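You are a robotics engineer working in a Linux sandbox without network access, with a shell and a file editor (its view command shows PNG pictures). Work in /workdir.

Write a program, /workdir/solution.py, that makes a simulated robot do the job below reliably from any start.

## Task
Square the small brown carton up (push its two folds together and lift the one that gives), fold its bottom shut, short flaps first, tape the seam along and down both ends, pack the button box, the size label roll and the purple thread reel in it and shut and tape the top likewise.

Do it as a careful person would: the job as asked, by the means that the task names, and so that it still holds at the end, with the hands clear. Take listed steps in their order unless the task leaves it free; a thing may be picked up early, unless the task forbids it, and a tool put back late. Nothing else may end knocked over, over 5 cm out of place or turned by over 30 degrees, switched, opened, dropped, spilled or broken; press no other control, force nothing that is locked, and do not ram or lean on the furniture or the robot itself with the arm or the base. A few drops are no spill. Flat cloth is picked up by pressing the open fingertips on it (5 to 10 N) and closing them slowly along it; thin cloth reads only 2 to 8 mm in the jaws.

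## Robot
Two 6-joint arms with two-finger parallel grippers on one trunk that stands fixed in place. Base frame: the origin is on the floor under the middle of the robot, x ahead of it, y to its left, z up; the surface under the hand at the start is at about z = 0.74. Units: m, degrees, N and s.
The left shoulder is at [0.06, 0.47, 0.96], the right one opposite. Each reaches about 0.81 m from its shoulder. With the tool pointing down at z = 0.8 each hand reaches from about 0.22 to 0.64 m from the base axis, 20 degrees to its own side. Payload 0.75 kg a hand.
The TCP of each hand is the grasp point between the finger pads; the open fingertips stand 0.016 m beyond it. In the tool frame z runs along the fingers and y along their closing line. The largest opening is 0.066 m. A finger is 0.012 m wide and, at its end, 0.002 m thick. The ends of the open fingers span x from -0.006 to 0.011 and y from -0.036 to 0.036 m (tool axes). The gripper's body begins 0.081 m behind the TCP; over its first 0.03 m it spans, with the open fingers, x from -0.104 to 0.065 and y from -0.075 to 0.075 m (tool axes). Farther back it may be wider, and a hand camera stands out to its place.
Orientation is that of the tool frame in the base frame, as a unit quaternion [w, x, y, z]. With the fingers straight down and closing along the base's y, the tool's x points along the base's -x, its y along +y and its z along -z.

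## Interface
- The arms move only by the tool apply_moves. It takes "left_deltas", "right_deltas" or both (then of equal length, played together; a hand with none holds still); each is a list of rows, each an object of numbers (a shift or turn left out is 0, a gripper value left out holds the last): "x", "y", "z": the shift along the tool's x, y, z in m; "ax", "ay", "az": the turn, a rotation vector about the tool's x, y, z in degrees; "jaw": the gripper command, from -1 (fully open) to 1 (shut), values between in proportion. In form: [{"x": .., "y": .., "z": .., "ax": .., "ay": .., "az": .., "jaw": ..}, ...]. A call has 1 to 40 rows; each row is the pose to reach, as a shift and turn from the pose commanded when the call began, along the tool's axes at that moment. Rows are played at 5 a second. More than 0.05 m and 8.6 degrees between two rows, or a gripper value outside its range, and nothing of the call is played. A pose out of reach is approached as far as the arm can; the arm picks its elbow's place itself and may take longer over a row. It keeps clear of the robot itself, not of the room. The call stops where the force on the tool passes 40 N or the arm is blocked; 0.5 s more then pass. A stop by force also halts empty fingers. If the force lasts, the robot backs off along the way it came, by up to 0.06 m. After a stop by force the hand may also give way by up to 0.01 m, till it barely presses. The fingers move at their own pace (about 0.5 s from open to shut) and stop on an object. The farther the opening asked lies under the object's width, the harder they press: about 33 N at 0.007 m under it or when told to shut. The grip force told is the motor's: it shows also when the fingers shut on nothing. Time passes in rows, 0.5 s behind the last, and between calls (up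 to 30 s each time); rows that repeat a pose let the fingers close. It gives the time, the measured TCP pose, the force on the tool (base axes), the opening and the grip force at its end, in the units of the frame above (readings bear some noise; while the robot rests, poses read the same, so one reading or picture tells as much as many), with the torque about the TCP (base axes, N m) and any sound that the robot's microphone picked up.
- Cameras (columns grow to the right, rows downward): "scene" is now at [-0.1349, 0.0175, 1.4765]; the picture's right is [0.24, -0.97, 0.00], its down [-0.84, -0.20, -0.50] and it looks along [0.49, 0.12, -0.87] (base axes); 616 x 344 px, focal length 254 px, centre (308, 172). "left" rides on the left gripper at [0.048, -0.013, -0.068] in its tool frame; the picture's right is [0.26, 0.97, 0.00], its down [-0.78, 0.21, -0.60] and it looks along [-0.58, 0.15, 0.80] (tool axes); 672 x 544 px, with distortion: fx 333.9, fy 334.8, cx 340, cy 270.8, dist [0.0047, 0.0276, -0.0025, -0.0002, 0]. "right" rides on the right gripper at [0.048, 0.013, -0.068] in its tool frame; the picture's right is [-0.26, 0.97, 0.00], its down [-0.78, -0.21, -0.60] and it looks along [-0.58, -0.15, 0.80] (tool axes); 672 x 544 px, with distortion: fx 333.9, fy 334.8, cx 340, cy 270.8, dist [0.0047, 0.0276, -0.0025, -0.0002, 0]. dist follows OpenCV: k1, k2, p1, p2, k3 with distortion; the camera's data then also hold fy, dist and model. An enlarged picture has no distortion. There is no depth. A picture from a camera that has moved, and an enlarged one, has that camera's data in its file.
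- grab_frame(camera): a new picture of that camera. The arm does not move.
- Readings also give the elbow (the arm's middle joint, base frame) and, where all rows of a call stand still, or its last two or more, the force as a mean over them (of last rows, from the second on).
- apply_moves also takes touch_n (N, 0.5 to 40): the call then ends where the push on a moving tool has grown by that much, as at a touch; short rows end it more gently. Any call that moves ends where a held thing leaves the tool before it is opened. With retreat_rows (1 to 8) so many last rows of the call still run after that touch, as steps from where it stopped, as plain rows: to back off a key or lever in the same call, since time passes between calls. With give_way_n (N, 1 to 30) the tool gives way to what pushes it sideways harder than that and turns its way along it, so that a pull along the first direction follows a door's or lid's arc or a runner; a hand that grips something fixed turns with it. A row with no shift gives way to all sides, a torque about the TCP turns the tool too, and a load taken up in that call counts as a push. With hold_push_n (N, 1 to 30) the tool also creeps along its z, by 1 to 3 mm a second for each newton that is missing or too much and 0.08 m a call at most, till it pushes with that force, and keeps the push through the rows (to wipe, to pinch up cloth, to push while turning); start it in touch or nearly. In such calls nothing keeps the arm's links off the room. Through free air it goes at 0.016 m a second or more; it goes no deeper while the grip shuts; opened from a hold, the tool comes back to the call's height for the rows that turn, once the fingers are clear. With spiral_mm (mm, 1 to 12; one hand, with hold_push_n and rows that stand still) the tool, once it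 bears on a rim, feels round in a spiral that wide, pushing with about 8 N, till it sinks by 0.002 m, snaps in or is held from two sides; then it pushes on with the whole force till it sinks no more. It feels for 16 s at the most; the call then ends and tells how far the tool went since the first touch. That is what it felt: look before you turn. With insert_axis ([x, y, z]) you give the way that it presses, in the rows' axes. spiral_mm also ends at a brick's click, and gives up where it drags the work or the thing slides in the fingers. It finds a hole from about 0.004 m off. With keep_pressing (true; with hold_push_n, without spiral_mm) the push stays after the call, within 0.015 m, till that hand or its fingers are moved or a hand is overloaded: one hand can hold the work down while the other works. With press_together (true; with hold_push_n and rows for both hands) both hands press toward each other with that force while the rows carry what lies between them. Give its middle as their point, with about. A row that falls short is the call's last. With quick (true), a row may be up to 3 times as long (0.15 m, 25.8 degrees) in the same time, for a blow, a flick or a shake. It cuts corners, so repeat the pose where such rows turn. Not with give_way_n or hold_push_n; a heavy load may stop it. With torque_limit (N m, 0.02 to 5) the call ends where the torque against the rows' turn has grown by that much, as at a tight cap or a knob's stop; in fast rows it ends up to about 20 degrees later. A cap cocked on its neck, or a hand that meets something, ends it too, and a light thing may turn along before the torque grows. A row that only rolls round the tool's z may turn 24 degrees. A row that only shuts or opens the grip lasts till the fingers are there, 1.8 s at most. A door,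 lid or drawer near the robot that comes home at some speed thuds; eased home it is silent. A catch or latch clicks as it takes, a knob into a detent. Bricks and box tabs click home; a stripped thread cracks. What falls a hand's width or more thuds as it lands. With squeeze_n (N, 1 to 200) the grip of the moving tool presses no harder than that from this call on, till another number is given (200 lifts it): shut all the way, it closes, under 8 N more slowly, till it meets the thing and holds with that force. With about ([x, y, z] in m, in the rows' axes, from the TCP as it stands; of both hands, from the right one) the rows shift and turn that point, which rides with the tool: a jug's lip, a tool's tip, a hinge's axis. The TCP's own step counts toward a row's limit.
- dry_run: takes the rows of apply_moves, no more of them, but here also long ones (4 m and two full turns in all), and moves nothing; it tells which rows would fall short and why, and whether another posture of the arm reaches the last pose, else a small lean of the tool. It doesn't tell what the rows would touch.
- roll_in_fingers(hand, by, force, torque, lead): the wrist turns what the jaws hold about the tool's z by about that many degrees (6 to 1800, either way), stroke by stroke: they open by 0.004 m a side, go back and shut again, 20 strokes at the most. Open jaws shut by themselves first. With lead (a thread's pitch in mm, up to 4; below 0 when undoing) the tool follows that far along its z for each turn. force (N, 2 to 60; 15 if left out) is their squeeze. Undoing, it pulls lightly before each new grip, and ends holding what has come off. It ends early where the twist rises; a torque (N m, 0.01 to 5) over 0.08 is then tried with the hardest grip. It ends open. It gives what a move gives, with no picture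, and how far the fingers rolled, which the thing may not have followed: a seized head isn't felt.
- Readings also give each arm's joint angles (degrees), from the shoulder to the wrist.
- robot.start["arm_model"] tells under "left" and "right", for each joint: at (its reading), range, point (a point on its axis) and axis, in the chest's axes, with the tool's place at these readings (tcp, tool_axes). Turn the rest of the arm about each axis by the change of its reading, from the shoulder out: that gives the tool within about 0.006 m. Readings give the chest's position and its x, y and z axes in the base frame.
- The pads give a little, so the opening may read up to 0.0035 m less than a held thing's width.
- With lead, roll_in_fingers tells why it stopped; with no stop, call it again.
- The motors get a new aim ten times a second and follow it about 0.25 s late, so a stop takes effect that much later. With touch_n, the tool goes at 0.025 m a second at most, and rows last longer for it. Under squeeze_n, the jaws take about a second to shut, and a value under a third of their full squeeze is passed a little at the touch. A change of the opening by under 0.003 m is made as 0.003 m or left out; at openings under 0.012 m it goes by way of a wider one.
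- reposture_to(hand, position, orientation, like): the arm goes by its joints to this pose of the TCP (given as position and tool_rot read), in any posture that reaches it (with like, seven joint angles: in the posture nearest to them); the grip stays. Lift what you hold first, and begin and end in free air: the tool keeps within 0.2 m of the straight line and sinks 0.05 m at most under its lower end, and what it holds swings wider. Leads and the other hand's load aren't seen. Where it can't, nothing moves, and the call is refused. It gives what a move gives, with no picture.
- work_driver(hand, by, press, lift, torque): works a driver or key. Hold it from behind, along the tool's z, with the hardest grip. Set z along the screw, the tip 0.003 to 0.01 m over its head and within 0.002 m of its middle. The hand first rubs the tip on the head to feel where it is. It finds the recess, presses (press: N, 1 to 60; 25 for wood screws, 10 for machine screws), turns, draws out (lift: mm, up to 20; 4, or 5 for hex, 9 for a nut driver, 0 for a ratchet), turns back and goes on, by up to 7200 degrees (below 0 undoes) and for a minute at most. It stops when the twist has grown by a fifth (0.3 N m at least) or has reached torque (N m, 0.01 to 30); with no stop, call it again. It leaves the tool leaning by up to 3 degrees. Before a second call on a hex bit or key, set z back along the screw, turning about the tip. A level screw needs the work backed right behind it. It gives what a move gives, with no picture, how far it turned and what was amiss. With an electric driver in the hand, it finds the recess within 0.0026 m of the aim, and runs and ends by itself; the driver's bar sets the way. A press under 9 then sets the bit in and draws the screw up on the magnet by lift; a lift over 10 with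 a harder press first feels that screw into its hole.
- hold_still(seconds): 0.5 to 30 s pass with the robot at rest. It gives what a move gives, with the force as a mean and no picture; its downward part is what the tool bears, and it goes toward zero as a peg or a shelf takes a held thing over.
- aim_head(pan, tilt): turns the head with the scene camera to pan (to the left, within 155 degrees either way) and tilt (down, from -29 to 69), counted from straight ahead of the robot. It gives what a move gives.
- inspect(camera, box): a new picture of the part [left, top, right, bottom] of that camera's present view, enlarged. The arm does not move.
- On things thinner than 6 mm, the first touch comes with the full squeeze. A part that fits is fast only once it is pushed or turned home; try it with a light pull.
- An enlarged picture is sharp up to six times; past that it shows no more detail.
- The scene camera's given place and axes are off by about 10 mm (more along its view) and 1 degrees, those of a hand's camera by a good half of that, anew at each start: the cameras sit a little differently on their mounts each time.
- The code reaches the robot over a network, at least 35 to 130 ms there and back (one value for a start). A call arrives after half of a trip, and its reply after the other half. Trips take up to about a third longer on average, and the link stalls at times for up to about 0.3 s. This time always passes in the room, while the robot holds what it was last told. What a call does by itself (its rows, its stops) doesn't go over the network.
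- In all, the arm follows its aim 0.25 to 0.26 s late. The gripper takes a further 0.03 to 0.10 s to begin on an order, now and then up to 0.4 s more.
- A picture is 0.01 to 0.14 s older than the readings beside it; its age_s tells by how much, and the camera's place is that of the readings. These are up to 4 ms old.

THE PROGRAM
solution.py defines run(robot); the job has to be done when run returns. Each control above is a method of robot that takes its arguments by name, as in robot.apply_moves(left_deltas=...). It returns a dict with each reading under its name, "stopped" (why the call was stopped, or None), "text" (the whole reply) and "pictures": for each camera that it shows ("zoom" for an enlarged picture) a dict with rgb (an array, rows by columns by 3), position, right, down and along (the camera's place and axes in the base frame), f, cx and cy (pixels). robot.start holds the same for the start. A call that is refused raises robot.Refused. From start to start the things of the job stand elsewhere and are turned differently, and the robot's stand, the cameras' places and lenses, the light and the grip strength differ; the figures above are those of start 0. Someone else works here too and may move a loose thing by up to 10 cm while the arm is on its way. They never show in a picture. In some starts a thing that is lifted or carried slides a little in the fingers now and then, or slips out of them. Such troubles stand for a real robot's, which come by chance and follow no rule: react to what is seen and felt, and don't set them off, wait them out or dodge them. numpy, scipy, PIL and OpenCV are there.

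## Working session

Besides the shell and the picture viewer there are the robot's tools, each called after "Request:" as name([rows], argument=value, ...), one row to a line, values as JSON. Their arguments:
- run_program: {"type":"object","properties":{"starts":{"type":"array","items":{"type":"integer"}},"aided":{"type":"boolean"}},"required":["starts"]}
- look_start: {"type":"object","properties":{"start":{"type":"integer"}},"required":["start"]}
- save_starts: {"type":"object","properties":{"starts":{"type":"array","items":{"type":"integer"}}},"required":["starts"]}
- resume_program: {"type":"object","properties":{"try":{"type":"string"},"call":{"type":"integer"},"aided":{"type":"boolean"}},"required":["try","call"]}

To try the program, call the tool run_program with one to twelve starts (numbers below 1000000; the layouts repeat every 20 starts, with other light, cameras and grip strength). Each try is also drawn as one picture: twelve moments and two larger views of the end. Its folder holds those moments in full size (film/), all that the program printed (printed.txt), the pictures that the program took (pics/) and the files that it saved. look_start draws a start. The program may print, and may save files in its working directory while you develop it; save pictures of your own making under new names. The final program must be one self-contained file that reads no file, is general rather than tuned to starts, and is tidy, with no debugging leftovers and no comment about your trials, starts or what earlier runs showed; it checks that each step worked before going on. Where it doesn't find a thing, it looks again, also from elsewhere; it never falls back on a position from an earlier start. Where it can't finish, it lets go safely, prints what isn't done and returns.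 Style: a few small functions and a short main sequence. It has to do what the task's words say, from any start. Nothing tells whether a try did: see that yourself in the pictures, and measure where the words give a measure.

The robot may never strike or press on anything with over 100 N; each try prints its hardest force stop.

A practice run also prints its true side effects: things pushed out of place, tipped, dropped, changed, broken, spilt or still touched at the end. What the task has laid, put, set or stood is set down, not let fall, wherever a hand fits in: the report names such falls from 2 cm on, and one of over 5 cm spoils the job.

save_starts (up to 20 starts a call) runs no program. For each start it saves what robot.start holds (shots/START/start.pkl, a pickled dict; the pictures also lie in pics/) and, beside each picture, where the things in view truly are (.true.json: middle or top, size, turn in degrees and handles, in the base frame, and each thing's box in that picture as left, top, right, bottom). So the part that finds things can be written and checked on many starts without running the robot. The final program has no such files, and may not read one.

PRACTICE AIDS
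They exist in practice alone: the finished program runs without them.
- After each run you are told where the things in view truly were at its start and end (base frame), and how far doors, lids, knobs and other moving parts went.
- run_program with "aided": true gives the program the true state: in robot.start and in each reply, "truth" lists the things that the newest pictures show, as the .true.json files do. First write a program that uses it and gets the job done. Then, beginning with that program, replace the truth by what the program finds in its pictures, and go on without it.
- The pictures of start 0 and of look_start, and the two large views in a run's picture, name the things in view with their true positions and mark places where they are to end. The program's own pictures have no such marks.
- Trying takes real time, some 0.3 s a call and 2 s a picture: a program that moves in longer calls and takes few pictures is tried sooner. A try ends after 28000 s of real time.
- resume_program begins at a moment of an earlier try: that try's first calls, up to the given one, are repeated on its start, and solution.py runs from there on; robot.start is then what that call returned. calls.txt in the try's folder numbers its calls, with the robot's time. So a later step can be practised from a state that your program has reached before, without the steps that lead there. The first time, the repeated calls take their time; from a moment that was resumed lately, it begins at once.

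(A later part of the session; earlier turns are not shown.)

```bash
cd /workdir; ls; ls src dev t; wc -l src/*.py; cat build.sh
```

```text
build.sh
dev
fake.py
fake2.py
heard.py
lg.sh
lib.py
mk.sh
mont.py
ortho.py
pics
runs
shots
solution.py
src
start0
t
zs.sh
dev:
base.py
dbg.py
e1.py
e10.py
e11.py
e12.py
e13.py
e14.py
e15.py
e16.py
e17.py
e18.py
e19.py
e2.py
e20.py
e21.py
e22.py
e23.py
e24.py
e25.py
e26.py
e27.py
e28.py
e29.py
e3.py
e30.py
e31.py
e32.py
e4.py
e5.py
e6.py
e7.py
e8.py
e9.py
kin.py
x1.py
x2.py
zdbg.py

src:
a_arm.py
b_see.py
c_cal.py
d_square.py
e_shut.py

t:
cal048.py
find048.py
flipsearch.py
gunfit.py
wedge.py
  333 src/a_arm.py
  289 src/b_see.py
  123 src/c_cal.py
  182 src/d_square.py
  186 src/e_shut.py
 1113 total
#!/bin/bash
# ./build.sh dev/xN.py [run:step]  -> solution.py with the debug layer;  ./build.sh -> final
cd /workdir; cat src/*.py > solution.py
[ -z "$1" ] && exit
cat dev/zdbg.py $1 >> solution.py
if [ -n "$2" ]; then d=$(ls -d runs/${2%%:*}* | head -1); l=$(grep "^${2##*:} " $d/ck.txt | tail -1); set -- $l; echo "RESUME = ($1, '$3')" >> solution.py; echo "resume $(basename $d) call $2"; fi
```

```bash
cd /workdir; cat src/a_arm.py
```

```text
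"""Squares up a flat carton, tapes its bottom, packs three things in it and tapes it shut.

All poses are those of the fingertips, in the base frame: (position, tool axes, jaw opening).
The scene camera and the arms' joint offsets are calibrated against each other at the start.
"""
from dataclasses import dataclass, replace
from itertools import product

import cv2
import numpy as np
from scipy.optimize import least_squares
from scipy.spatial.transform import Rotation

X, Y, Z = np.eye(3)
TABLE = 0.74
DECK_EDGE, DECK_TOP = 0.176, 0.845
OPEN, SHUT = 0.066, 0.0
TCP_TO_TIP = 0.016


class Failed(Exception):
    """A step that could not be done."""


# ---------------------------------------------------------------- geometry

def sin(degrees):
    return np.sin(np.radians(degrees))


def cos(degrees):
    return np.cos(np.radians(degrees))


def norm(vector):
    return float(np.linalg.norm(vector))


def unit(vector):
    return np.asarray(vector, float) / norm(vector)


def heading(yaw):
    return np.array([cos(yaw), sin(yaw), 0.0])


def yaw_of(vector):
    return float(np.degrees(np.arctan2(vector[1], vector[0])))


def wrap(angle, period=360):
    return (angle + period / 2) % period - period / 2


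def at_height(point, z):
    return np.array([point[0], point[1], z], float)


def rot(axis, degrees):
    return Rotation.from_rotvec(unit(axis) * np.radians(degrees)).as_matrix()


def turn_between(first, second):
    """The rotation vector, in degrees and in the axes of the first, that leads to the second."""
    return np.degrees(Rotation.from_matrix(first.T @ second).as_rotvec())


def frame(fingers, closing):
    """Tool axes with the fingers along a direction and the closing line as near to another as can be."""
    z = unit(fingers)
    y = unit(closing - z * (z @ closing))
    return np.column_stack([np.cross(y, z), y, z])


def aim(yaw, pitch):
    """Tool axes with the fingers toward yaw, pitched down, the closing line level and the big camera on top."""
    return frame(cos(pitch) * heading(yaw) - sin(pitch) * Z, heading(yaw + 90))


def cuboid(xs, ys, zs):
    return np.array(list(product(xs, ys, zs)), float)


def cylinder(radius, heights, x=0.0, y=0.0):
    return np.array([[x + radius * cos(a), y + radius * sin(a), z] for z in heights for a in range(0, 360, 15)])


HAND_HULL = np.vstack([cuboid((-0.006, 0.006), (-0.002, 0.002), (0,)),
                       cuboid((-0.028, 0.028), (-0.075, 0.075), (-0.097, -0.116)),
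                       cuboid((0.065,), (-0.028, 0.028), (-0.084, -0.116)),
                       cuboid((-0.11,), (-0.035, 0.035), (-0.116, -0.156))])


# ---------------------------------------------------------------- arms

class Arm:
    """One arm: its kinematics, the pose that it is meant to have and the pose that it was last sent."""
    UPPER, FORE, HAND, KINK, REACH = 0.30594, 0.3, 0.21575, 11.25, 0.602
    LIMITS = np.array([[-175, 175], [-104, 70], [2, 178], [-175, 175], [8, 126], [-175, 175]], float)
    FRICTION = np.array([0.18, 0.62, 0.4, 0.2, 0.15, 0.22])
    DROOP = np.array([0, 0.5, 0, 0, 0, 0])
    ELBOW_FLEX = 3.5

    def __init__(self, rig, name):
        self.rig, self.name = rig, name
        self.side = 1 if name == 'left' else -1
        self.shoulder = np.array([0.06, 0.47 * self.side, 0.96])
        self.offsets = np.zeros(6)
        self.hull = HAND_HULL
        self.jaw = OPEN
        self.adopt()

    def links(self, q):
        """The level direction of the arm's plane, and the forearm's axes."""
        out = heading(-self.side * q[0])
        fore, across = sin(q[1] + q[2]) * out + cos(q[1] + q[2]) * Z, np.cross(Z, out)
        return out, np.column_stack([np.cross(across, fore), across, fore])

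    def forward(self, q):
        out, fore = self.links(q)
        wrist = [-self.side * q[3], q[4], -self.side * q[5]]
        axes = fore @ Rotation.from_euler('ZYZ', wrist, degrees=True).as_matrix()
        elbow = self.shoulder + self.UPPER * (sin(q[1] + self.KINK) * out + cos(q[1] + self.KINK) * Z)
        return elbow + self.FORE * fore[:, 2] + self.HAND * axes[:, 2], axes

    def inverse(self, p, R, near=None):
        """Joint angles for a pose, or for the nearest one in reach; without near, the wrist is not flipped."""
        d = p - self.HAND * R[:, 2] - self.shoulder
        span = min(norm(d), self.REACH)
        slope = np.degrees(np.arctan2(np.hypot(d[0], d[1]), d[2]))
        upper, fore = (np.degrees(np.arccos((a * a + span * span - b * b) / (2 * a * span)))
                       for a, b in ((self.UPPER, self.FORE), (self.FORE, self.UPPER)))
        arm = [-self.side * yaw_of(d), slope - upper - self.KINK, upper + fore + self.KINK]
        M = self.links(arm)[1].T @ R
        q = np.array([*arm, -self.side * yaw_of(M[:, 2]), np.degrees(np.arccos(np.clip(M[2, 2], -1, 1))),
                      -self.side * yaw_of(M[2] * [-1, 1, 0])])
        if near is None:
            return q
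        flipped = q * [1, 1, 1, 1, -1, 1] + [0, 0, 0, 180, 0, 180]
        return near + min((wrap(k - near) for k in (q, flipped)), key=norm)

    def error(self, q):
        """By how much the true joint angles exceed their readings."""
        out, fore = self.links(q)
        lever = out @ (self.FORE * fore[:, 2] + self.HAND * self.forward(q)[1][:, 2])
        return self.offsets + [0, 0, self.ELBOW_FLEX * (lever - 0.36), 0, 0, 0]

    def margin(self, poses):
        """How easily a path is followed: the least room, in degrees or mm, to a joint limit or to full stretch."""
        q = np.degrees(np.unwrap(np.radians([self.inverse(p, R) for p, R, *_ in poses]), axis=0))
        stretch = max(norm(p - self.HAND * R[:, 2] - self.shoulder) for p, R, *_ in poses)
        return min((q - self.LIMITS[:, 0]).min(), (self.LIMITS[:, 1] - q).min(), 1000 * (self.REACH - stretch))

    def lowest(self, p, R):
        return p[2] + (self.hull @ R[2]).min()

    def deck_room(self, p, R):
        """How far the hand keeps off the robot's deck, as the robot itself reckons it."""
        q = self.inverse(p, R)
        p, R = self.forward(q - self.error(q))
        corners = p + self.hull @ R.T
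        return np.maximum(corners[:, 0] - DECK_EDGE, corners[:, 2] - DECK_TOP).min()

    def reading(self, name):
        return self.rig.last[f'{self.name}_{name}']

    def read_joints(self):
        w, x, y, z = self.reading('tool_rot')
        R = Rotation.from_quat([x, y, z, w]).as_matrix()
        coarse = np.delete(self.reading('joint angles'), 2)
        return self.inverse(np.array(self.reading('position')) + TCP_TO_TIP * R[:, 2], R, coarse)

    def where(self, point=(0, 0, 0)):
        """Where a point that rides with the tool truly is."""
        q = self.read_joints()
        p, R = self.forward(q + self.error(q))
        return p + R @ point

    def raw(self, q):
        """The TCP pose that the motors read at these motor angles."""
        p, R = self.forward(q)
        return p - TCP_TO_TIP * R[:, 2], R

    def adopt(self):
        """Takes the measured pose as the one meant, as the robot does after a stop."""
        q = self.read_joints()
        self.q, self.sent = q + self.error(q), self.raw(q)
        self.p, self.R = self.forward(self.q)
        self.bias, self.sliding, self.in_step = np.zeros(3), np.zeros(6), False

    def command(self, p, R, jaw):
        """Makes a pose the one meant and gives what to send for it, allowing for offsets, droop and friction."""
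        q = self.inverse(p + self.bias, R, self.q)
        self.sliding = np.clip(self.sliding + (q - self.q) / 0.08, -1, 1)
        self.p, self.R, self.jaw, self.q = p, R, jaw, q
        motor = q - self.error(q) - self.DROOP + self.FRICTION * self.sliding
        motor[2] = max(motor[2], 18.0)
        return self.raw(motor)

    def row(self, start, pose, jaw):
        values = (*(start[1].T @ (pose[0] - start[0])), *turn_between(start[1], pose[1]), 1 - 2 * jaw / OPEN)
        return dict(zip(('x', 'y', 'z', 'ax', 'ay', 'az', 'jaw'), map(float, values)))

    def move(self, p=None, R=None, jaw=None, **options):
        return self.rig.move({self: [(p, R, jaw)]}, **options)

    def shift(self, by, **options):
        return self.move(self.p + by, **options)

    def follow(self, path, **options):
        return self.rig.move({self: path}, **options)

    def grip(self, jaw, slowly=False):
        """Sets the opening; slowly, in steps from the present width."""
        width = self.reading('width')
        steps = max(1, int(abs(jaw - width) / 0.005)) if slowly else 1
        return self.follow([(None, None, float(w)) for w in np.linspace(min(width, OPEN), jaw, steps + 1)[1:].clip(0, OPEN)])


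def fill_in(arm, path):
    """The way points of a path, behind the arm's present pose, with what is left out kept from before."""
    poses = [(arm.p, arm.R, arm.jaw)]
    for point in path:
        point = tuple(point) + (None,) * (3 - len(point))
        poses.append(tuple(old if new is None else new for new, old in zip(point, poses[-1])))
    return poses


def subdivide(paths, step, turn):
    """Cuts the arms' paths alike into rows that shift and turn no more than step and turn."""
    full = {arm: fill_in(arm, path) for arm, path in paths.items()}
    rows = {arm: [] for arm in paths}
    for k in range(len(next(iter(paths.values())))):
        legs = {arm: (poses[k + 1][0] - poses[k][0], turn_between(poses[k][1], poses[k + 1][1])) for arm, poses in full.items()}
        count = int(max(max(norm(d) / step, norm(r) / turn) for d, r in legs.values()) + 0.999) or 1
        for arm, (d, r) in legs.items():
            (p, R, _), jaw = full[arm][k], full[arm][k + 1][2]
            rows[arm] += [(p + d * t, R @ Rotation.from_rotvec(np.radians(r) * t).as_matrix(), jaw)
                          for t in np.arange(1, count + 1) / count]
    return rows


class Rig:
    """The robot: both arms, the scene camera and what was heard."""
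    PARK = {'left': np.array([0.27, 0.36, 1.06]), 'right': np.array([0.27, -0.54, 1.06])}

    def __init__(self, robot):
        self.robot, self.last, self.heard = robot, robot.start, ''
        self.left, self.right = Arm(self, 'left'), Arm(self, 'right')
        self.camera_error, self.colour_gain, self.scene = np.zeros(6), np.ones(3), robot.start['pictures']['scene']

    def call(self, name, **arguments):
        reply = getattr(self.robot, name)(**arguments)
        if 'left_position' in reply:
            self.last = reply
        self.heard += str(reply.get('heard') or '')
        return reply

    def wait(self, seconds):
        self.call('hold_still', seconds=seconds)

    def move(self, paths, step=0.03, turn=5.5, **options):
        """Plays {arm: [pose, ...]} for one arm or both together; tells whether it ran to its end."""
        rows = subdivide(paths, step, turn)
        for first in range(0, len(next(iter(rows.values()))), 28):
            deltas = {}
            for arm, poses in rows.items():
                start = arm.sent
                deltas[f'{arm.name}_deltas'] = []
                for p, R, jaw in poses[first:first + 28]:
                    arm.sent = arm.command(p, R, jaw)
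                    deltas[f'{arm.name}_deltas'].append(arm.row(start, arm.sent, jaw))
            reply = self.call('apply_moves', **deltas, **options)
            if reply['stopped'] or 'out of reach' in reply['text']:
                for arm in rows:
                    arm.adopt()
                return False
        return True

    def settle(self, *arms, point=(0, 0, 0), within=0.0015):
        """Corrects the aim of hands in free air till they stand where they are meant to."""
        for _ in range(4):
            misses = {arm: arm.p + arm.R @ point - arm.where(point) for arm in arms}
            misses = {arm: miss for arm, miss in misses.items() if norm(miss) > within}
            if not misses:
                return
            for arm, miss in misses.items():
                arm.bias = arm.bias + 0.8 * miss * min(1, 0.015 / norm(miss))
            self.move({arm: [()] for arm in misses})

    def travel(self, goals):
        """Goes by the joints to {arm: pose} through free air, no lower than the lower end."""
        ends = {arm: arm.inverse(*goal[:2]) for arm, goal in goals.items()}
        count = 1 + int(max(np.abs(q - arm.q).max() for arm, q in ends.items()) / 4)
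        paths = {}
        for arm, q in ends.items():
            poses = [arm.forward(k) for k in np.linspace(arm.q, q, count + 1)]
            floor = min(arm.lowest(*poses[0]), arm.lowest(*poses[-1]))
            paths[arm] = [(p + max(0, floor - arm.lowest(p, R)) * Z, R, *goals[arm][2:]) for p, R in poses[1:]]
            arm.bias = np.zeros(3)
        if not self.move(paths):
            raise Failed('an arm was held up on its way')

    def park(self, *arms, clear=0.99):
        """Lifts the hands to a clear height and takes them out of the camera's view."""
        self.move({arm: [(arm.p + max(0, min(0.14, clear - arm.lowest(arm.p, arm.R))) * Z,)] for arm in arms})
        self.travel({arm: (self.PARK[arm.name], aim(-40 * arm.side, 75)) for arm in arms})
        for arm in arms:
            if not arm.in_step:
                x, y, z, w = map(float, Rotation.from_matrix(arm.sent[1]).as_quat())
                self.call('reposture_to', hand=arm.name, position=arm.sent[0].tolist(), orientation=[w, x, y, z],
                          like=np.insert(arm.q, 2, 0).tolist())
                arm.in_step = True

    def turn_head(self, pan):
        """Turns the head, and with it the camera's error."""
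        self.call('aim_head', pan=pan, tilt=52)
        pictures = self.scene, self.call('grab_frame', camera='scene')['pictures']['scene']
        before, after = (np.array([picture[k] for k in ('right', 'down', 'along')]) for picture in pictures)
        self.scene, self.camera_error = pictures[1], (self.camera_error.reshape(2, 3) @ before.T @ after).ravel()

    def overview(self, pan):
        self.turn_head(pan)
        return self.look(at_height(0.56 * heading(pan) - 0.1 * X, TABLE), 0.5)

    def look(self, point, half_width):
        """An enlarged picture of the scene round a point."""
        whole = View(self.scene, self.camera_error, self.colour_gain)
        half = whole.f * half_width / norm(point - whole.origin) * np.array([1, 0.56])
        middle = np.clip(whole.project(point), half, whole.val.shape[::-1] - half)
        box = [int(k) for k in (*(middle - half), *(middle + half))]
        return View(self.call('inspect', camera='scene', box=box)['pictures']['zoom'], self.camera_error, self.colour_gain)
```

```bash
cd /workdir; cat src/b_see.py src/c_cal.py
```

```text
# ---------------------------------------------------------------- seeing

CARD_COLOUR = np.array([180.0, 143.0, 98.0])


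class View:
    """A picture with its camera put right and its colours balanced on the carton's brown."""

    def __init__(self, picture, camera_error, colour_gain):
        self.picture = picture
        self.f, self.middle = picture['f'], np.array([picture['cx'], picture['cy']]) - 0.5
        self.place(camera_error)
        self.rgb = cv2.GaussianBlur(np.asarray(picture['rgb'], np.float32), (0, 0), 1.0) * np.float32(colour_gain)
        self.hue, self.sat, self.val = cv2.split(cv2.cvtColor(self.rgb / 255, cv2.COLOR_RGB2HSV))
        self.tape = self.colour(15, 36, 0.62) & (self.val > 0.25)
        self.card = self.colour(18, 42, 0.33) & (self.val > 0.12)
        self.white = (self.sat < 0.3) & (self.val > 0.5) & (self.rgb[..., 0] > 0.95 * self.rgb[..., 2])
        amber = self.colour(34, 62, 0.4) & (self.val > 0.4)
        self.masks = {'tape': self.tape, 'white': self.white, 'amber': amber, 'red': self.colour(-20, 13, 0.5),
                      'pale': self.white | self.colour(34, 70, 0.2), 'blue': self.colour(200, 240, 0.4),
                      'purple': self.colour(255, 325, 0.3)}
        self.robot = ~self.card & (self.sat < 0.45) & ((self.val < 0.28) | (self.val < 0.42) & (self.sat < 0.12))

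    def place(self, camera_error):
        self.origin = np.array(self.picture['position']) + camera_error[:3]
        self.axes = Rotation.from_rotvec(camera_error[3:]).apply([self.picture[k] for k in ('right', 'down', 'along')])

    def colour(self, low_hue, high_hue, least_saturation):
        return ((self.hue - low_hue) % 360 < high_hue - low_hue) & (self.sat > least_saturation)

    def project(self, points):
        local = (points - self.origin) @ self.axes.T
        return self.middle + self.f * local[..., :2] / local[..., 2:]

    def ground(self, pixels, z):
        """The points at a height that these pixels show."""
        rays = (np.asarray(pixels) - self.middle) / self.f @ self.axes[:2] + self.axes[2]
        return self.origin + rays * (z - self.origin[2]) / rays[..., 2:]

    def outline(self, solids):
        """The mask of the pixels that some convex solids, given by their corners, cover."""
        mask = np.zeros(self.val.shape, np.uint8)
        for corners in solids:
            cv2.fillConvexPoly(mask, cv2.convexHull((16 * self.project(corners)).astype(np.int32)), 1, cv2.LINE_8, 4)
        return mask

    def votes(self, mask):
        """1 for a pixel of the mask, 0 where the robot may hide it, else -1."""
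        return np.where(mask, 1, np.where(self.robot, 0, -1)).astype(np.float32)

    def support(self, solids, votes):
        mask = self.outline(solids)
        return cv2.mean(votes, mask)[0] * cv2.countNonZero(mask)

    def share(self, solids, mask):
        """The part of the solids' outline that the mask fills, of all that the robot does not hide."""
        shown = (self.outline(solids) > 0) & (mask | ~self.robot)
        return float((mask & shown).sum() / max(1, shown.sum()))

    def blobs(self, mask, least_area, z):
        """The patches of a mask that are no smaller than an area in m2, as points at a height, the largest first."""
        count, labels, stats, _ = cv2.connectedComponentsWithStats(cv2.medianBlur(mask.astype(np.uint8), 3))
        areas = stats[:, cv2.CC_STAT_AREA] * ((self.origin[2] - z) / self.axes[2, 2] / self.f) ** 2
        return [self.ground(np.argwhere(labels == k)[:, ::-1], z) for k in np.argsort(-areas) if k and areas[k] > least_area]


def climb(score, start, steps, rounds=5):
    """The parameters of the nearest peak of a score, by a pattern search with shrinking steps."""
    x, steps = np.array(start, float), np.array(steps, float)
    best = score(x)
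    for _ in range(rounds):
        for _ in range(25):
            before = x
            for change in (*np.diag(steps), *np.diag(-steps), None):
                trial = 2 * x - before if change is None else x + change
                value = score(trial)
                if value > best:
                    x, best = trial, value
            if x is before:
                break
        steps /= 2
    return x


def placed(solids, x, y, yaw=0.0):
    turn = rot(Z, yaw).T
    return [corners @ turn + [x, y, TABLE] for corners in solids]


def long_axis(points):
    """The yaw of the longer side of the least rectangle round some points."""
    _, (a, b), angle = cv2.minAreaRect(np.float32(points[:, :2] * 1000))
    return angle if a > b else angle + 90

# the carton, hinge to hinge
LENGTH, WIDTH, HEIGHT, FLAP, BOARD = 0.19, 0.129, 0.096, 0.066, 0.0035
EDGE = HEIGHT / 2 + FLAP
RIM_ON_FLAPS, RIM_ON_BOTTOM = TABLE + FLAP + HEIGHT, TABLE + BOARD + HEIGHT


def lying_carton(opening=2.0, tilt=0.0):
    """The carton's boards as it lies: x from its left fold, opened by an angle and tilted about that fold."""
    front, side = (size * np.array([cos(a), 0, sin(a)]) for size, a in ((LENGTH, tilt), (WIDTH, tilt + opening)))
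    solids = []
    for start, along, upper in ((0 * X, front, -1), (front, side, -1), (0 * X, side, 1), (side, front, 1)):
        axes = np.array([unit(along), Y, upper * np.cross(unit(along), Y)])
        reach = EDGE if along is front else EDGE - 0.004
        for inset, half in ((0, HEIGHT / 2), (0.003, reach)):
            solids.append(start + BOARD * Z + cuboid((inset, norm(along) - inset), (-half, half), (0, BOARD)) @ axes)
    return solids


@dataclass
class Flat:
    """The lying carton: the middle of its left fold, the yaw toward its right fold, and how far it is opened and tilted."""
    fold: np.ndarray
    yaw: float
    opening: float = 2.0
    tilt: float = 0.0

    @property
    def axes(self):
        return heading(self.yaw), heading(self.yaw + 90)

    def point(self, along, across=0.0, up=0.0):
        return self.fold + rot(Z, self.yaw) @ [along, across, up]

    def solids(self):
        return placed(lying_carton(self.opening, self.tilt), *self.fold[:2], self.yaw)


def fit_flat(view, guess, lifted=False):
    def model(k):
        return Flat(at_height(k, TABLE), *k[2:])

    votes = view.votes(view.card & ~view.tape)
    start, steps = [*guess.fold[:2], guess.yaw, guess.opening, guess.tilt], [0.008, 0.008, 2, 4, 2]
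    size = 5 if lifted else 3
    return model(climb(lambda k: view.support(model(k).solids(), votes), start[:size], steps[:size]))


def find_flat(view):
    """The flat carton in a picture, or None."""
    for points in view.blobs(view.card & ~view.tape, 0.02, TABLE + 0.008):
        yaw = wrap(long_axis(points) + 90, 180) - 90
        flat = fit_flat(view, Flat(points.mean(0) - (LENGTH + WIDTH) / 2 * heading(yaw), yaw))
        if view.share(flat.solids(), view.card) > 0.9:
            return flat
    return None


@dataclass
class Box:
    """The standing carton: its middle on the table, the yaw of its seam, the angle between its walls,
    the height of its rim, and how far its upper flaps are folded in (the right or near one first)."""
    middle: np.ndarray
    yaw: float
    angle: float = 90.0
    rim: float = RIM_ON_FLAPS
    long_flaps: tuple = (0.0, 0.0)
    short_flaps: tuple = (0.0, 0.0)

    @property
    def axes(self):
        return heading(self.yaw), heading(self.yaw + 90)

    def point(self, along, across=0.0, above_rim=0.0):
        return at_height(self.middle, self.rim) + rot(Z, self.yaw) @ [along, across, above_rim]

    def corner(self, along, across):
        """The outer top corner on the side that two signs give."""
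        return self.point(along * LENGTH / 2, across * BOARD) + across * WIDTH / 2 * heading(self.yaw + self.angle) \
            + along * BOARD / 2 * heading(self.yaw + self.angle - 90)

    def wall(self, along, across):
        """The middle of the flap hinge on the side that one sign gives, and the direction into the carton there."""
        if along:
            return self.point(along * LENGTH / 2, 0, -0.004), -along * heading(self.yaw + self.angle - 90)
        return self.point(0, across * BOARD / 2) + across * WIDTH / 2 * heading(self.yaw + self.angle), -across * self.axes[1]

    def solids(self):
        corners = [self.corner(*signs) for signs in product((-1, 1), repeat=2)]
        solids = [np.array(corners + [at_height(c, TABLE) for c in corners])]
        for side, long, short in zip((-1, 1), self.long_flaps, self.short_flaps):
            for ends, inward, fold, drop in (([self.corner(k, side) for k in (-1, 1)], self.yaw + 90, long, 0),
                                             ([self.corner(side, k) for k in (-1, 1)], self.yaw + self.angle - 90, short, 0.004)):
                hinge = np.array(ends) + 0.004 * unit(ends[1] - ends[0]) * [[1], [-1]] - drop * Z
                solids.append(np.vstack([hinge, hinge + FLAP * (cos(fold) * Z - sin(fold) * side * heading(inward))]))
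        return solids


def fit_box(view, guess, free_flaps=False):
    def model(k):
        flaps = {'long_flaps': tuple(k[4:])} if free_flaps else {}
        return replace(guess, middle=at_height(k, TABLE), yaw=k[2], angle=k[3], **flaps)

    votes = view.votes(view.card) - view.white
    start, steps = [*guess.middle[:2], guess.yaw, guess.angle, *guess.long_flaps], [0.012, 0.012, 5, 5, 10, 10]
    size = 6 if free_flaps else 4
    for scale in (1, 0.5):
        start = climb(lambda k: view.support(model(k).solids(), votes), start[:size], np.multiply(steps[:size], scale))
    return model(start)


FINGERS = np.vstack([cuboid((-0.004, 0.004), (-0.001, 0.001), (0,)), cuboid((-0.021, 0.021), (-0.014, 0.014), (-0.04,))])


def find_fingertip(view, p, R, within):
    """The pixel of the shut fingertips that are expected at a pose, or None."""
    scale = view.f / ((p - view.origin) @ view.axes[2])
    size, pad = int(0.022 * scale), int(within * scale)
    expected = view.project(p)
    x, y = np.round(expected).astype(int)
    if not (size <= x < view.val.shape[1] - size and size <= y < view.val.shape[0] - size):
        return None
    wedge = view.outline([p + FINGERS @ R.T])[y - size:y + size + 1, x - size:x + size + 1] > 0
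    disc = np.hypot(*np.mgrid[-size:size + 1, -size:size + 1]) <= size
    template = np.float32(disc * np.where(wedge, 1, -1) / disc.sum())
    dark = np.pad(np.float32(2 * np.clip((0.42 - view.val) / 0.16, 0, 1) * (view.sat < 0.45) - 1), pad)
    match = cv2.matchTemplate(dark[y - size:y + size + 2 * pad + 1, x - size:x + size + 2 * pad + 1], template, cv2.TM_CCORR)
    _, best, _, place = cv2.minMaxLoc(match)
    return expected + place - pad if best > 0.75 else None



@dataclass
class Thing:
    """A loose thing: its parts, each with its colour and the colour that it covers, and where it was last seen."""
    name: str
    height: float
    width: float
    parts: list
    middle: np.ndarray = None
    yaw: float = 0.0

    def point(self, along=0.0, across=0.0, up=0.0):
        return self.middle + rot(Z, self.yaw) @ [along, across, up]


def reel():
    return Thing('the thread reel', 0.058, 0.044, [(cylinder(0.0205, (0.004, 0.056)), 'purple', None),
                                                   (cylinder(0.022, (0.055, 0.058)), 'pale', 'purple')])


def label_roll():
    return Thing('the label roll', 0.03, 0.05, [(cylinder(0.0115, (0.03,)), 'amber', 'white'),
                                                (cylinder(0.025, (0, 0.03)), 'white', None)])


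def button_box():
    return Thing('the button box', 0.032, 0.048, [(cuboid((-0.0375, 0.0375), (-0.024, 0.024), (0, 0.032)), 'blue', None),
                                                  (cuboid((-0.031, 0.031), (-0.018, 0.018), (0.032,)), 'white', 'blue')])


def tape_gun():
    return Thing('the tape gun', 0.047, 0.022, [(cuboid((-0.06, 0.067), (-0.009, 0.009), (0.013, 0.045)), 'red', None),
                                                (cylinder(0.0505, (0.004, 0.054), 0.128, 0.0275), 'tape', None),
                                                (cylinder(0.036, (0.053,), 0.128, 0.0275), 'red', 'tape')])


def find_thing(view, thing):
    """Notes where a picture shows the thing best; tells whether it shows it at all."""
    def score(k):
        return sum(view.support(placed([solid], *k), vote) for (solid, _, _), vote in zip(thing.parts, votes))

    def agreement(k):
        masks = [view.outline(placed([solid], *k)) > 0 for solid, _, _ in thing.parts]
        covered = sum((mask for mask, part in zip(masks, thing.parts) if part[2]), 0 * masks[0]) > 0
        shown = [mask if under else mask & ~covered for mask, (_, _, under) in zip(masks, thing.parts)]
        return min((mask & view.masks[part[1]]).sum() / max(1, mask.sum()) for mask, part in zip(shown, thing.parts))

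    votes = [view.votes(view.masks[colour]) - (view.votes(view.masks[under]) if under else 0) for _, colour, under in thing.parts]
    first, colour, _ = thing.parts[0]
    fits = [climb(score, [*points.mean(0)[:2], wrap(long_axis(points), 180)], [0.005, 0.005, 4])
            for points in view.blobs(view.masks[colour], 1.2e-4, TABLE + first[:, 2].mean())[:12]]
    best = max(fits, key=agreement, default=None)
    if best is None or agreement(best) < 0.45:
        return False
    thing.middle, thing.yaw = at_height(best, TABLE), best[2]
    return True


def leaflet_front(view):
    """The x of the foot of the leaflet that stands behind the work."""
    for points in view.blobs(view.white, 0.01, TABLE)[:1]:
        bands = np.round(points[:, 1] / 0.02)
        return float(np.percentile([points[bands == k, 0].min() for k in np.unique(bands)], 25))
    return None

# ---------------------------------------------------------------- calibration

# fingertip position, yaw and pitch of the left hand, then of the right one
CALIBRATION_POSES = [((0.35, 0.08, 0.89), -90, 12, (0.33, -0.31, 0.89), 90, 12),
                     ((0.39, -0.03, 0.89), -90, 25, (0.37, -0.32, 0.88), 62, 25),
                     ((0.33, -0.05, 0.84), -90, 45, (0.43, -0.18, 0.84), 90, 40),
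                     ((0.40, 0.00, 0.84), -120, 55, (0.30, -0.15, 0.83), 120, 55),
                     ((0.42, 0.07, 0.85), -120, 60, (0.39, -0.14, 0.83), 145, 55),
                     ((0.27, 0.07, 0.90), -120, 55, (0.37, -0.31, 0.90), 150, 70),
                     ((0.27, 0.06, 0.94), -150, 12, (0.26, -0.24, 0.97), 150, 55)]
CAMERA_SPREAD = [0.013, 0.01, 0.013, 0.018, 0.018, 0.018]
JOINT_SPREAD = [1.5, 0.8, 1.0, 4.0, 1.5]
PANS = (-15, -35, 10)


def survey(rig):
    """Parks the arms, balances the colours and finds the flat carton, turning the head if need be."""
    rig.park(rig.left, rig.right)
    for pan in PANS:
        view = rig.overview(pan)
        for points in view.blobs(view.colour(20, 44, 0.28) & (view.val > 0.3), 0.03, TABLE)[:3]:
            columns, rows = np.round(view.project(points)).astype(int).T
            rig.colour_gain = CARD_COLOUR / np.median(view.rgb[rows, columns], axis=0)
            rig.carton = find_flat(View(view.picture, rig.camera_error, rig.colour_gain))
            if rig.carton:
                return
        rig.colour_gain = np.ones(3)
    raise Failed('the carton was not found')


def fold_pixels(view, flat):
    """The pixels of the flat carton's two folds; their true distance tells how far off the camera is."""
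    solids, votes = lying_carton(), view.votes(view.card & ~view.tape)
    x, y, yaw, stretch, _ = climb(lambda k: view.support(placed([s * [k[3], k[4], 1] for s in solids], *k[:3]), votes),
                                  [*flat.fold[:2], flat.yaw, 1, 1], [0.004, 0.004, 1, 0.012, 0.012])
    return view.project(np.array([x, y, TABLE + 0.007]) + np.outer([0, stretch * (LENGTH + WIDTH)], heading(yaw)))


def fit_calibration(rig, shots, within, ruler):
    """Fits the camera's error and the joint offsets to the fingertips that lie near where they are expected."""
    def apply(k):
        rig.camera_error, rig.left.offsets[:5], rig.right.offsets[:5] = k[:6], k[6:11], k[11:]
        for view in [ruler[0]] + [shot[0] for shot in shots]:
            view.place(rig.camera_error)

    def misses(k):
        apply(k * spread)
        tips = [(view.project(arm.forward(q + arm.error(q))[0]) - pixel) / view.f / 0.0015 for view, arm, q, pixel in seen]
        length = norm(np.diff(ruler[0].ground(ruler[1], TABLE + 0.007), axis=0))
        return np.concatenate([*tips, [(length - LENGTH - WIDTH) / 0.0015]])

    def softened(k):
        miss = misses(k)
        return np.concatenate([np.sign(miss) * np.sqrt(4 * np.log1p(miss ** 2 / 4)), k])

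    spread = np.array(CAMERA_SPREAD + 2 * JOINT_SPREAD)
    seen = [(view, arm, q, find_fingertip(view, *arm.forward(q + arm.error(q)), within)) for view, arm, q in shots]
    seen = [shot for shot in seen if shot[3] is not None]
    rough = least_squares(lambda k: np.concatenate([misses(k) / 3, k]), np.zeros(16), loss='soft_l1').x
    miss = misses(least_squares(softened, rough).x)[:-1].reshape(-1, 2)
    return [arm for (_, arm, _, _), m in zip(seen, miss) if norm(m) < 3]


def calibrate(rig):
    """Shows the fingertips to the camera in several postures, so that hands and pictures agree."""
    view = rig.look(rig.carton.point(0.16), 0.28)
    ruler, shots = (view, fold_pixels(view, fit_flat(view, rig.carton))), []
    for nudge in (0 * Y, 0.03 * X - 0.04 * Y):
        for poses in CALIBRATION_POSES:
            goals = {arm: (nudge + p, aim(yaw, pitch), SHUT) for arm, (p, yaw, pitch) in ((rig.left, poses[:3]), (rig.right, poses[3:]))}
            rig.travel(goals)
            view = rig.look((rig.left.p + rig.right.p) / 2, norm(rig.left.p - rig.right.p) / 2 + 0.12)
            shots += [(view, arm, arm.read_joints()) for arm in goals]
        rig.park(rig.left, rig.right, clear=0)
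        fit_calibration(rig, shots, 0.06, ruler)
        agreed = fit_calibration(rig, shots, 0.012, ruler)
        if min(agreed.count(rig.left), agreed.count(rig.right)) >= 5:
            return
    raise Failed('the camera does not show the fingertips')



def locate(rig, thing):
    """Finds a thing where it was last seen, or else anywhere on the table, turning the head if need be."""
    if thing.middle is not None and find_thing(rig.look(thing.middle, 0.3), thing):
        return
    for pan in PANS:
        if find_thing(rig.overview(pan), thing):
            find_thing(rig.look(thing.middle, 0.3), thing)
            rig.turn_head(PANS[0])
            return
    raise Failed(f'{thing.name} was not found')


def see_flat(rig):
    """The flat carton as it lies now."""
    flat = find_flat(rig.look(rig.carton.point(0.16), 0.3)) or find_flat(rig.overview(PANS[0]))
    if not flat:
        raise Failed('the carton was lost from sight')
    rig.carton = flat
    return flat


def see_box(rig, free_flaps=False):
    """The standing carton as it is now; it is sought farther round if it is not where it was."""
    for reach, half_width in ((0, 0.3), (0.06, 0.42)):
        view = rig.look(rig.carton.point(0), half_width)
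        guesses = [replace(rig.carton, middle=rig.carton.middle + [x, y, 0], yaw=rig.carton.yaw + turn)
                   for x, y, turn in product({-reach, 0, reach}, {-reach, 0, reach}, {-400 * reach, 0, 400 * reach})]
        votes = view.votes(view.card) - view.white
        box = max((fit_box(view, guess, free_flaps) for guess in guesses), key=lambda fit: view.support(fit.solids(), votes))
        if view.share(box.solids(), view.card) > 0.93:
            rig.carton = box
            return box
    raise Failed('the carton was lost from sight')


def find_everything(rig):
    rig.back = leaflet_front(rig.overview(PANS[0])) or see_flat(rig).fold[0] + 0.15
    rig.gun, rig.goods = tape_gun(), [button_box(), reel(), label_roll()]
    for thing in [rig.gun] + rig.goods:
        locate(rig, thing)
```

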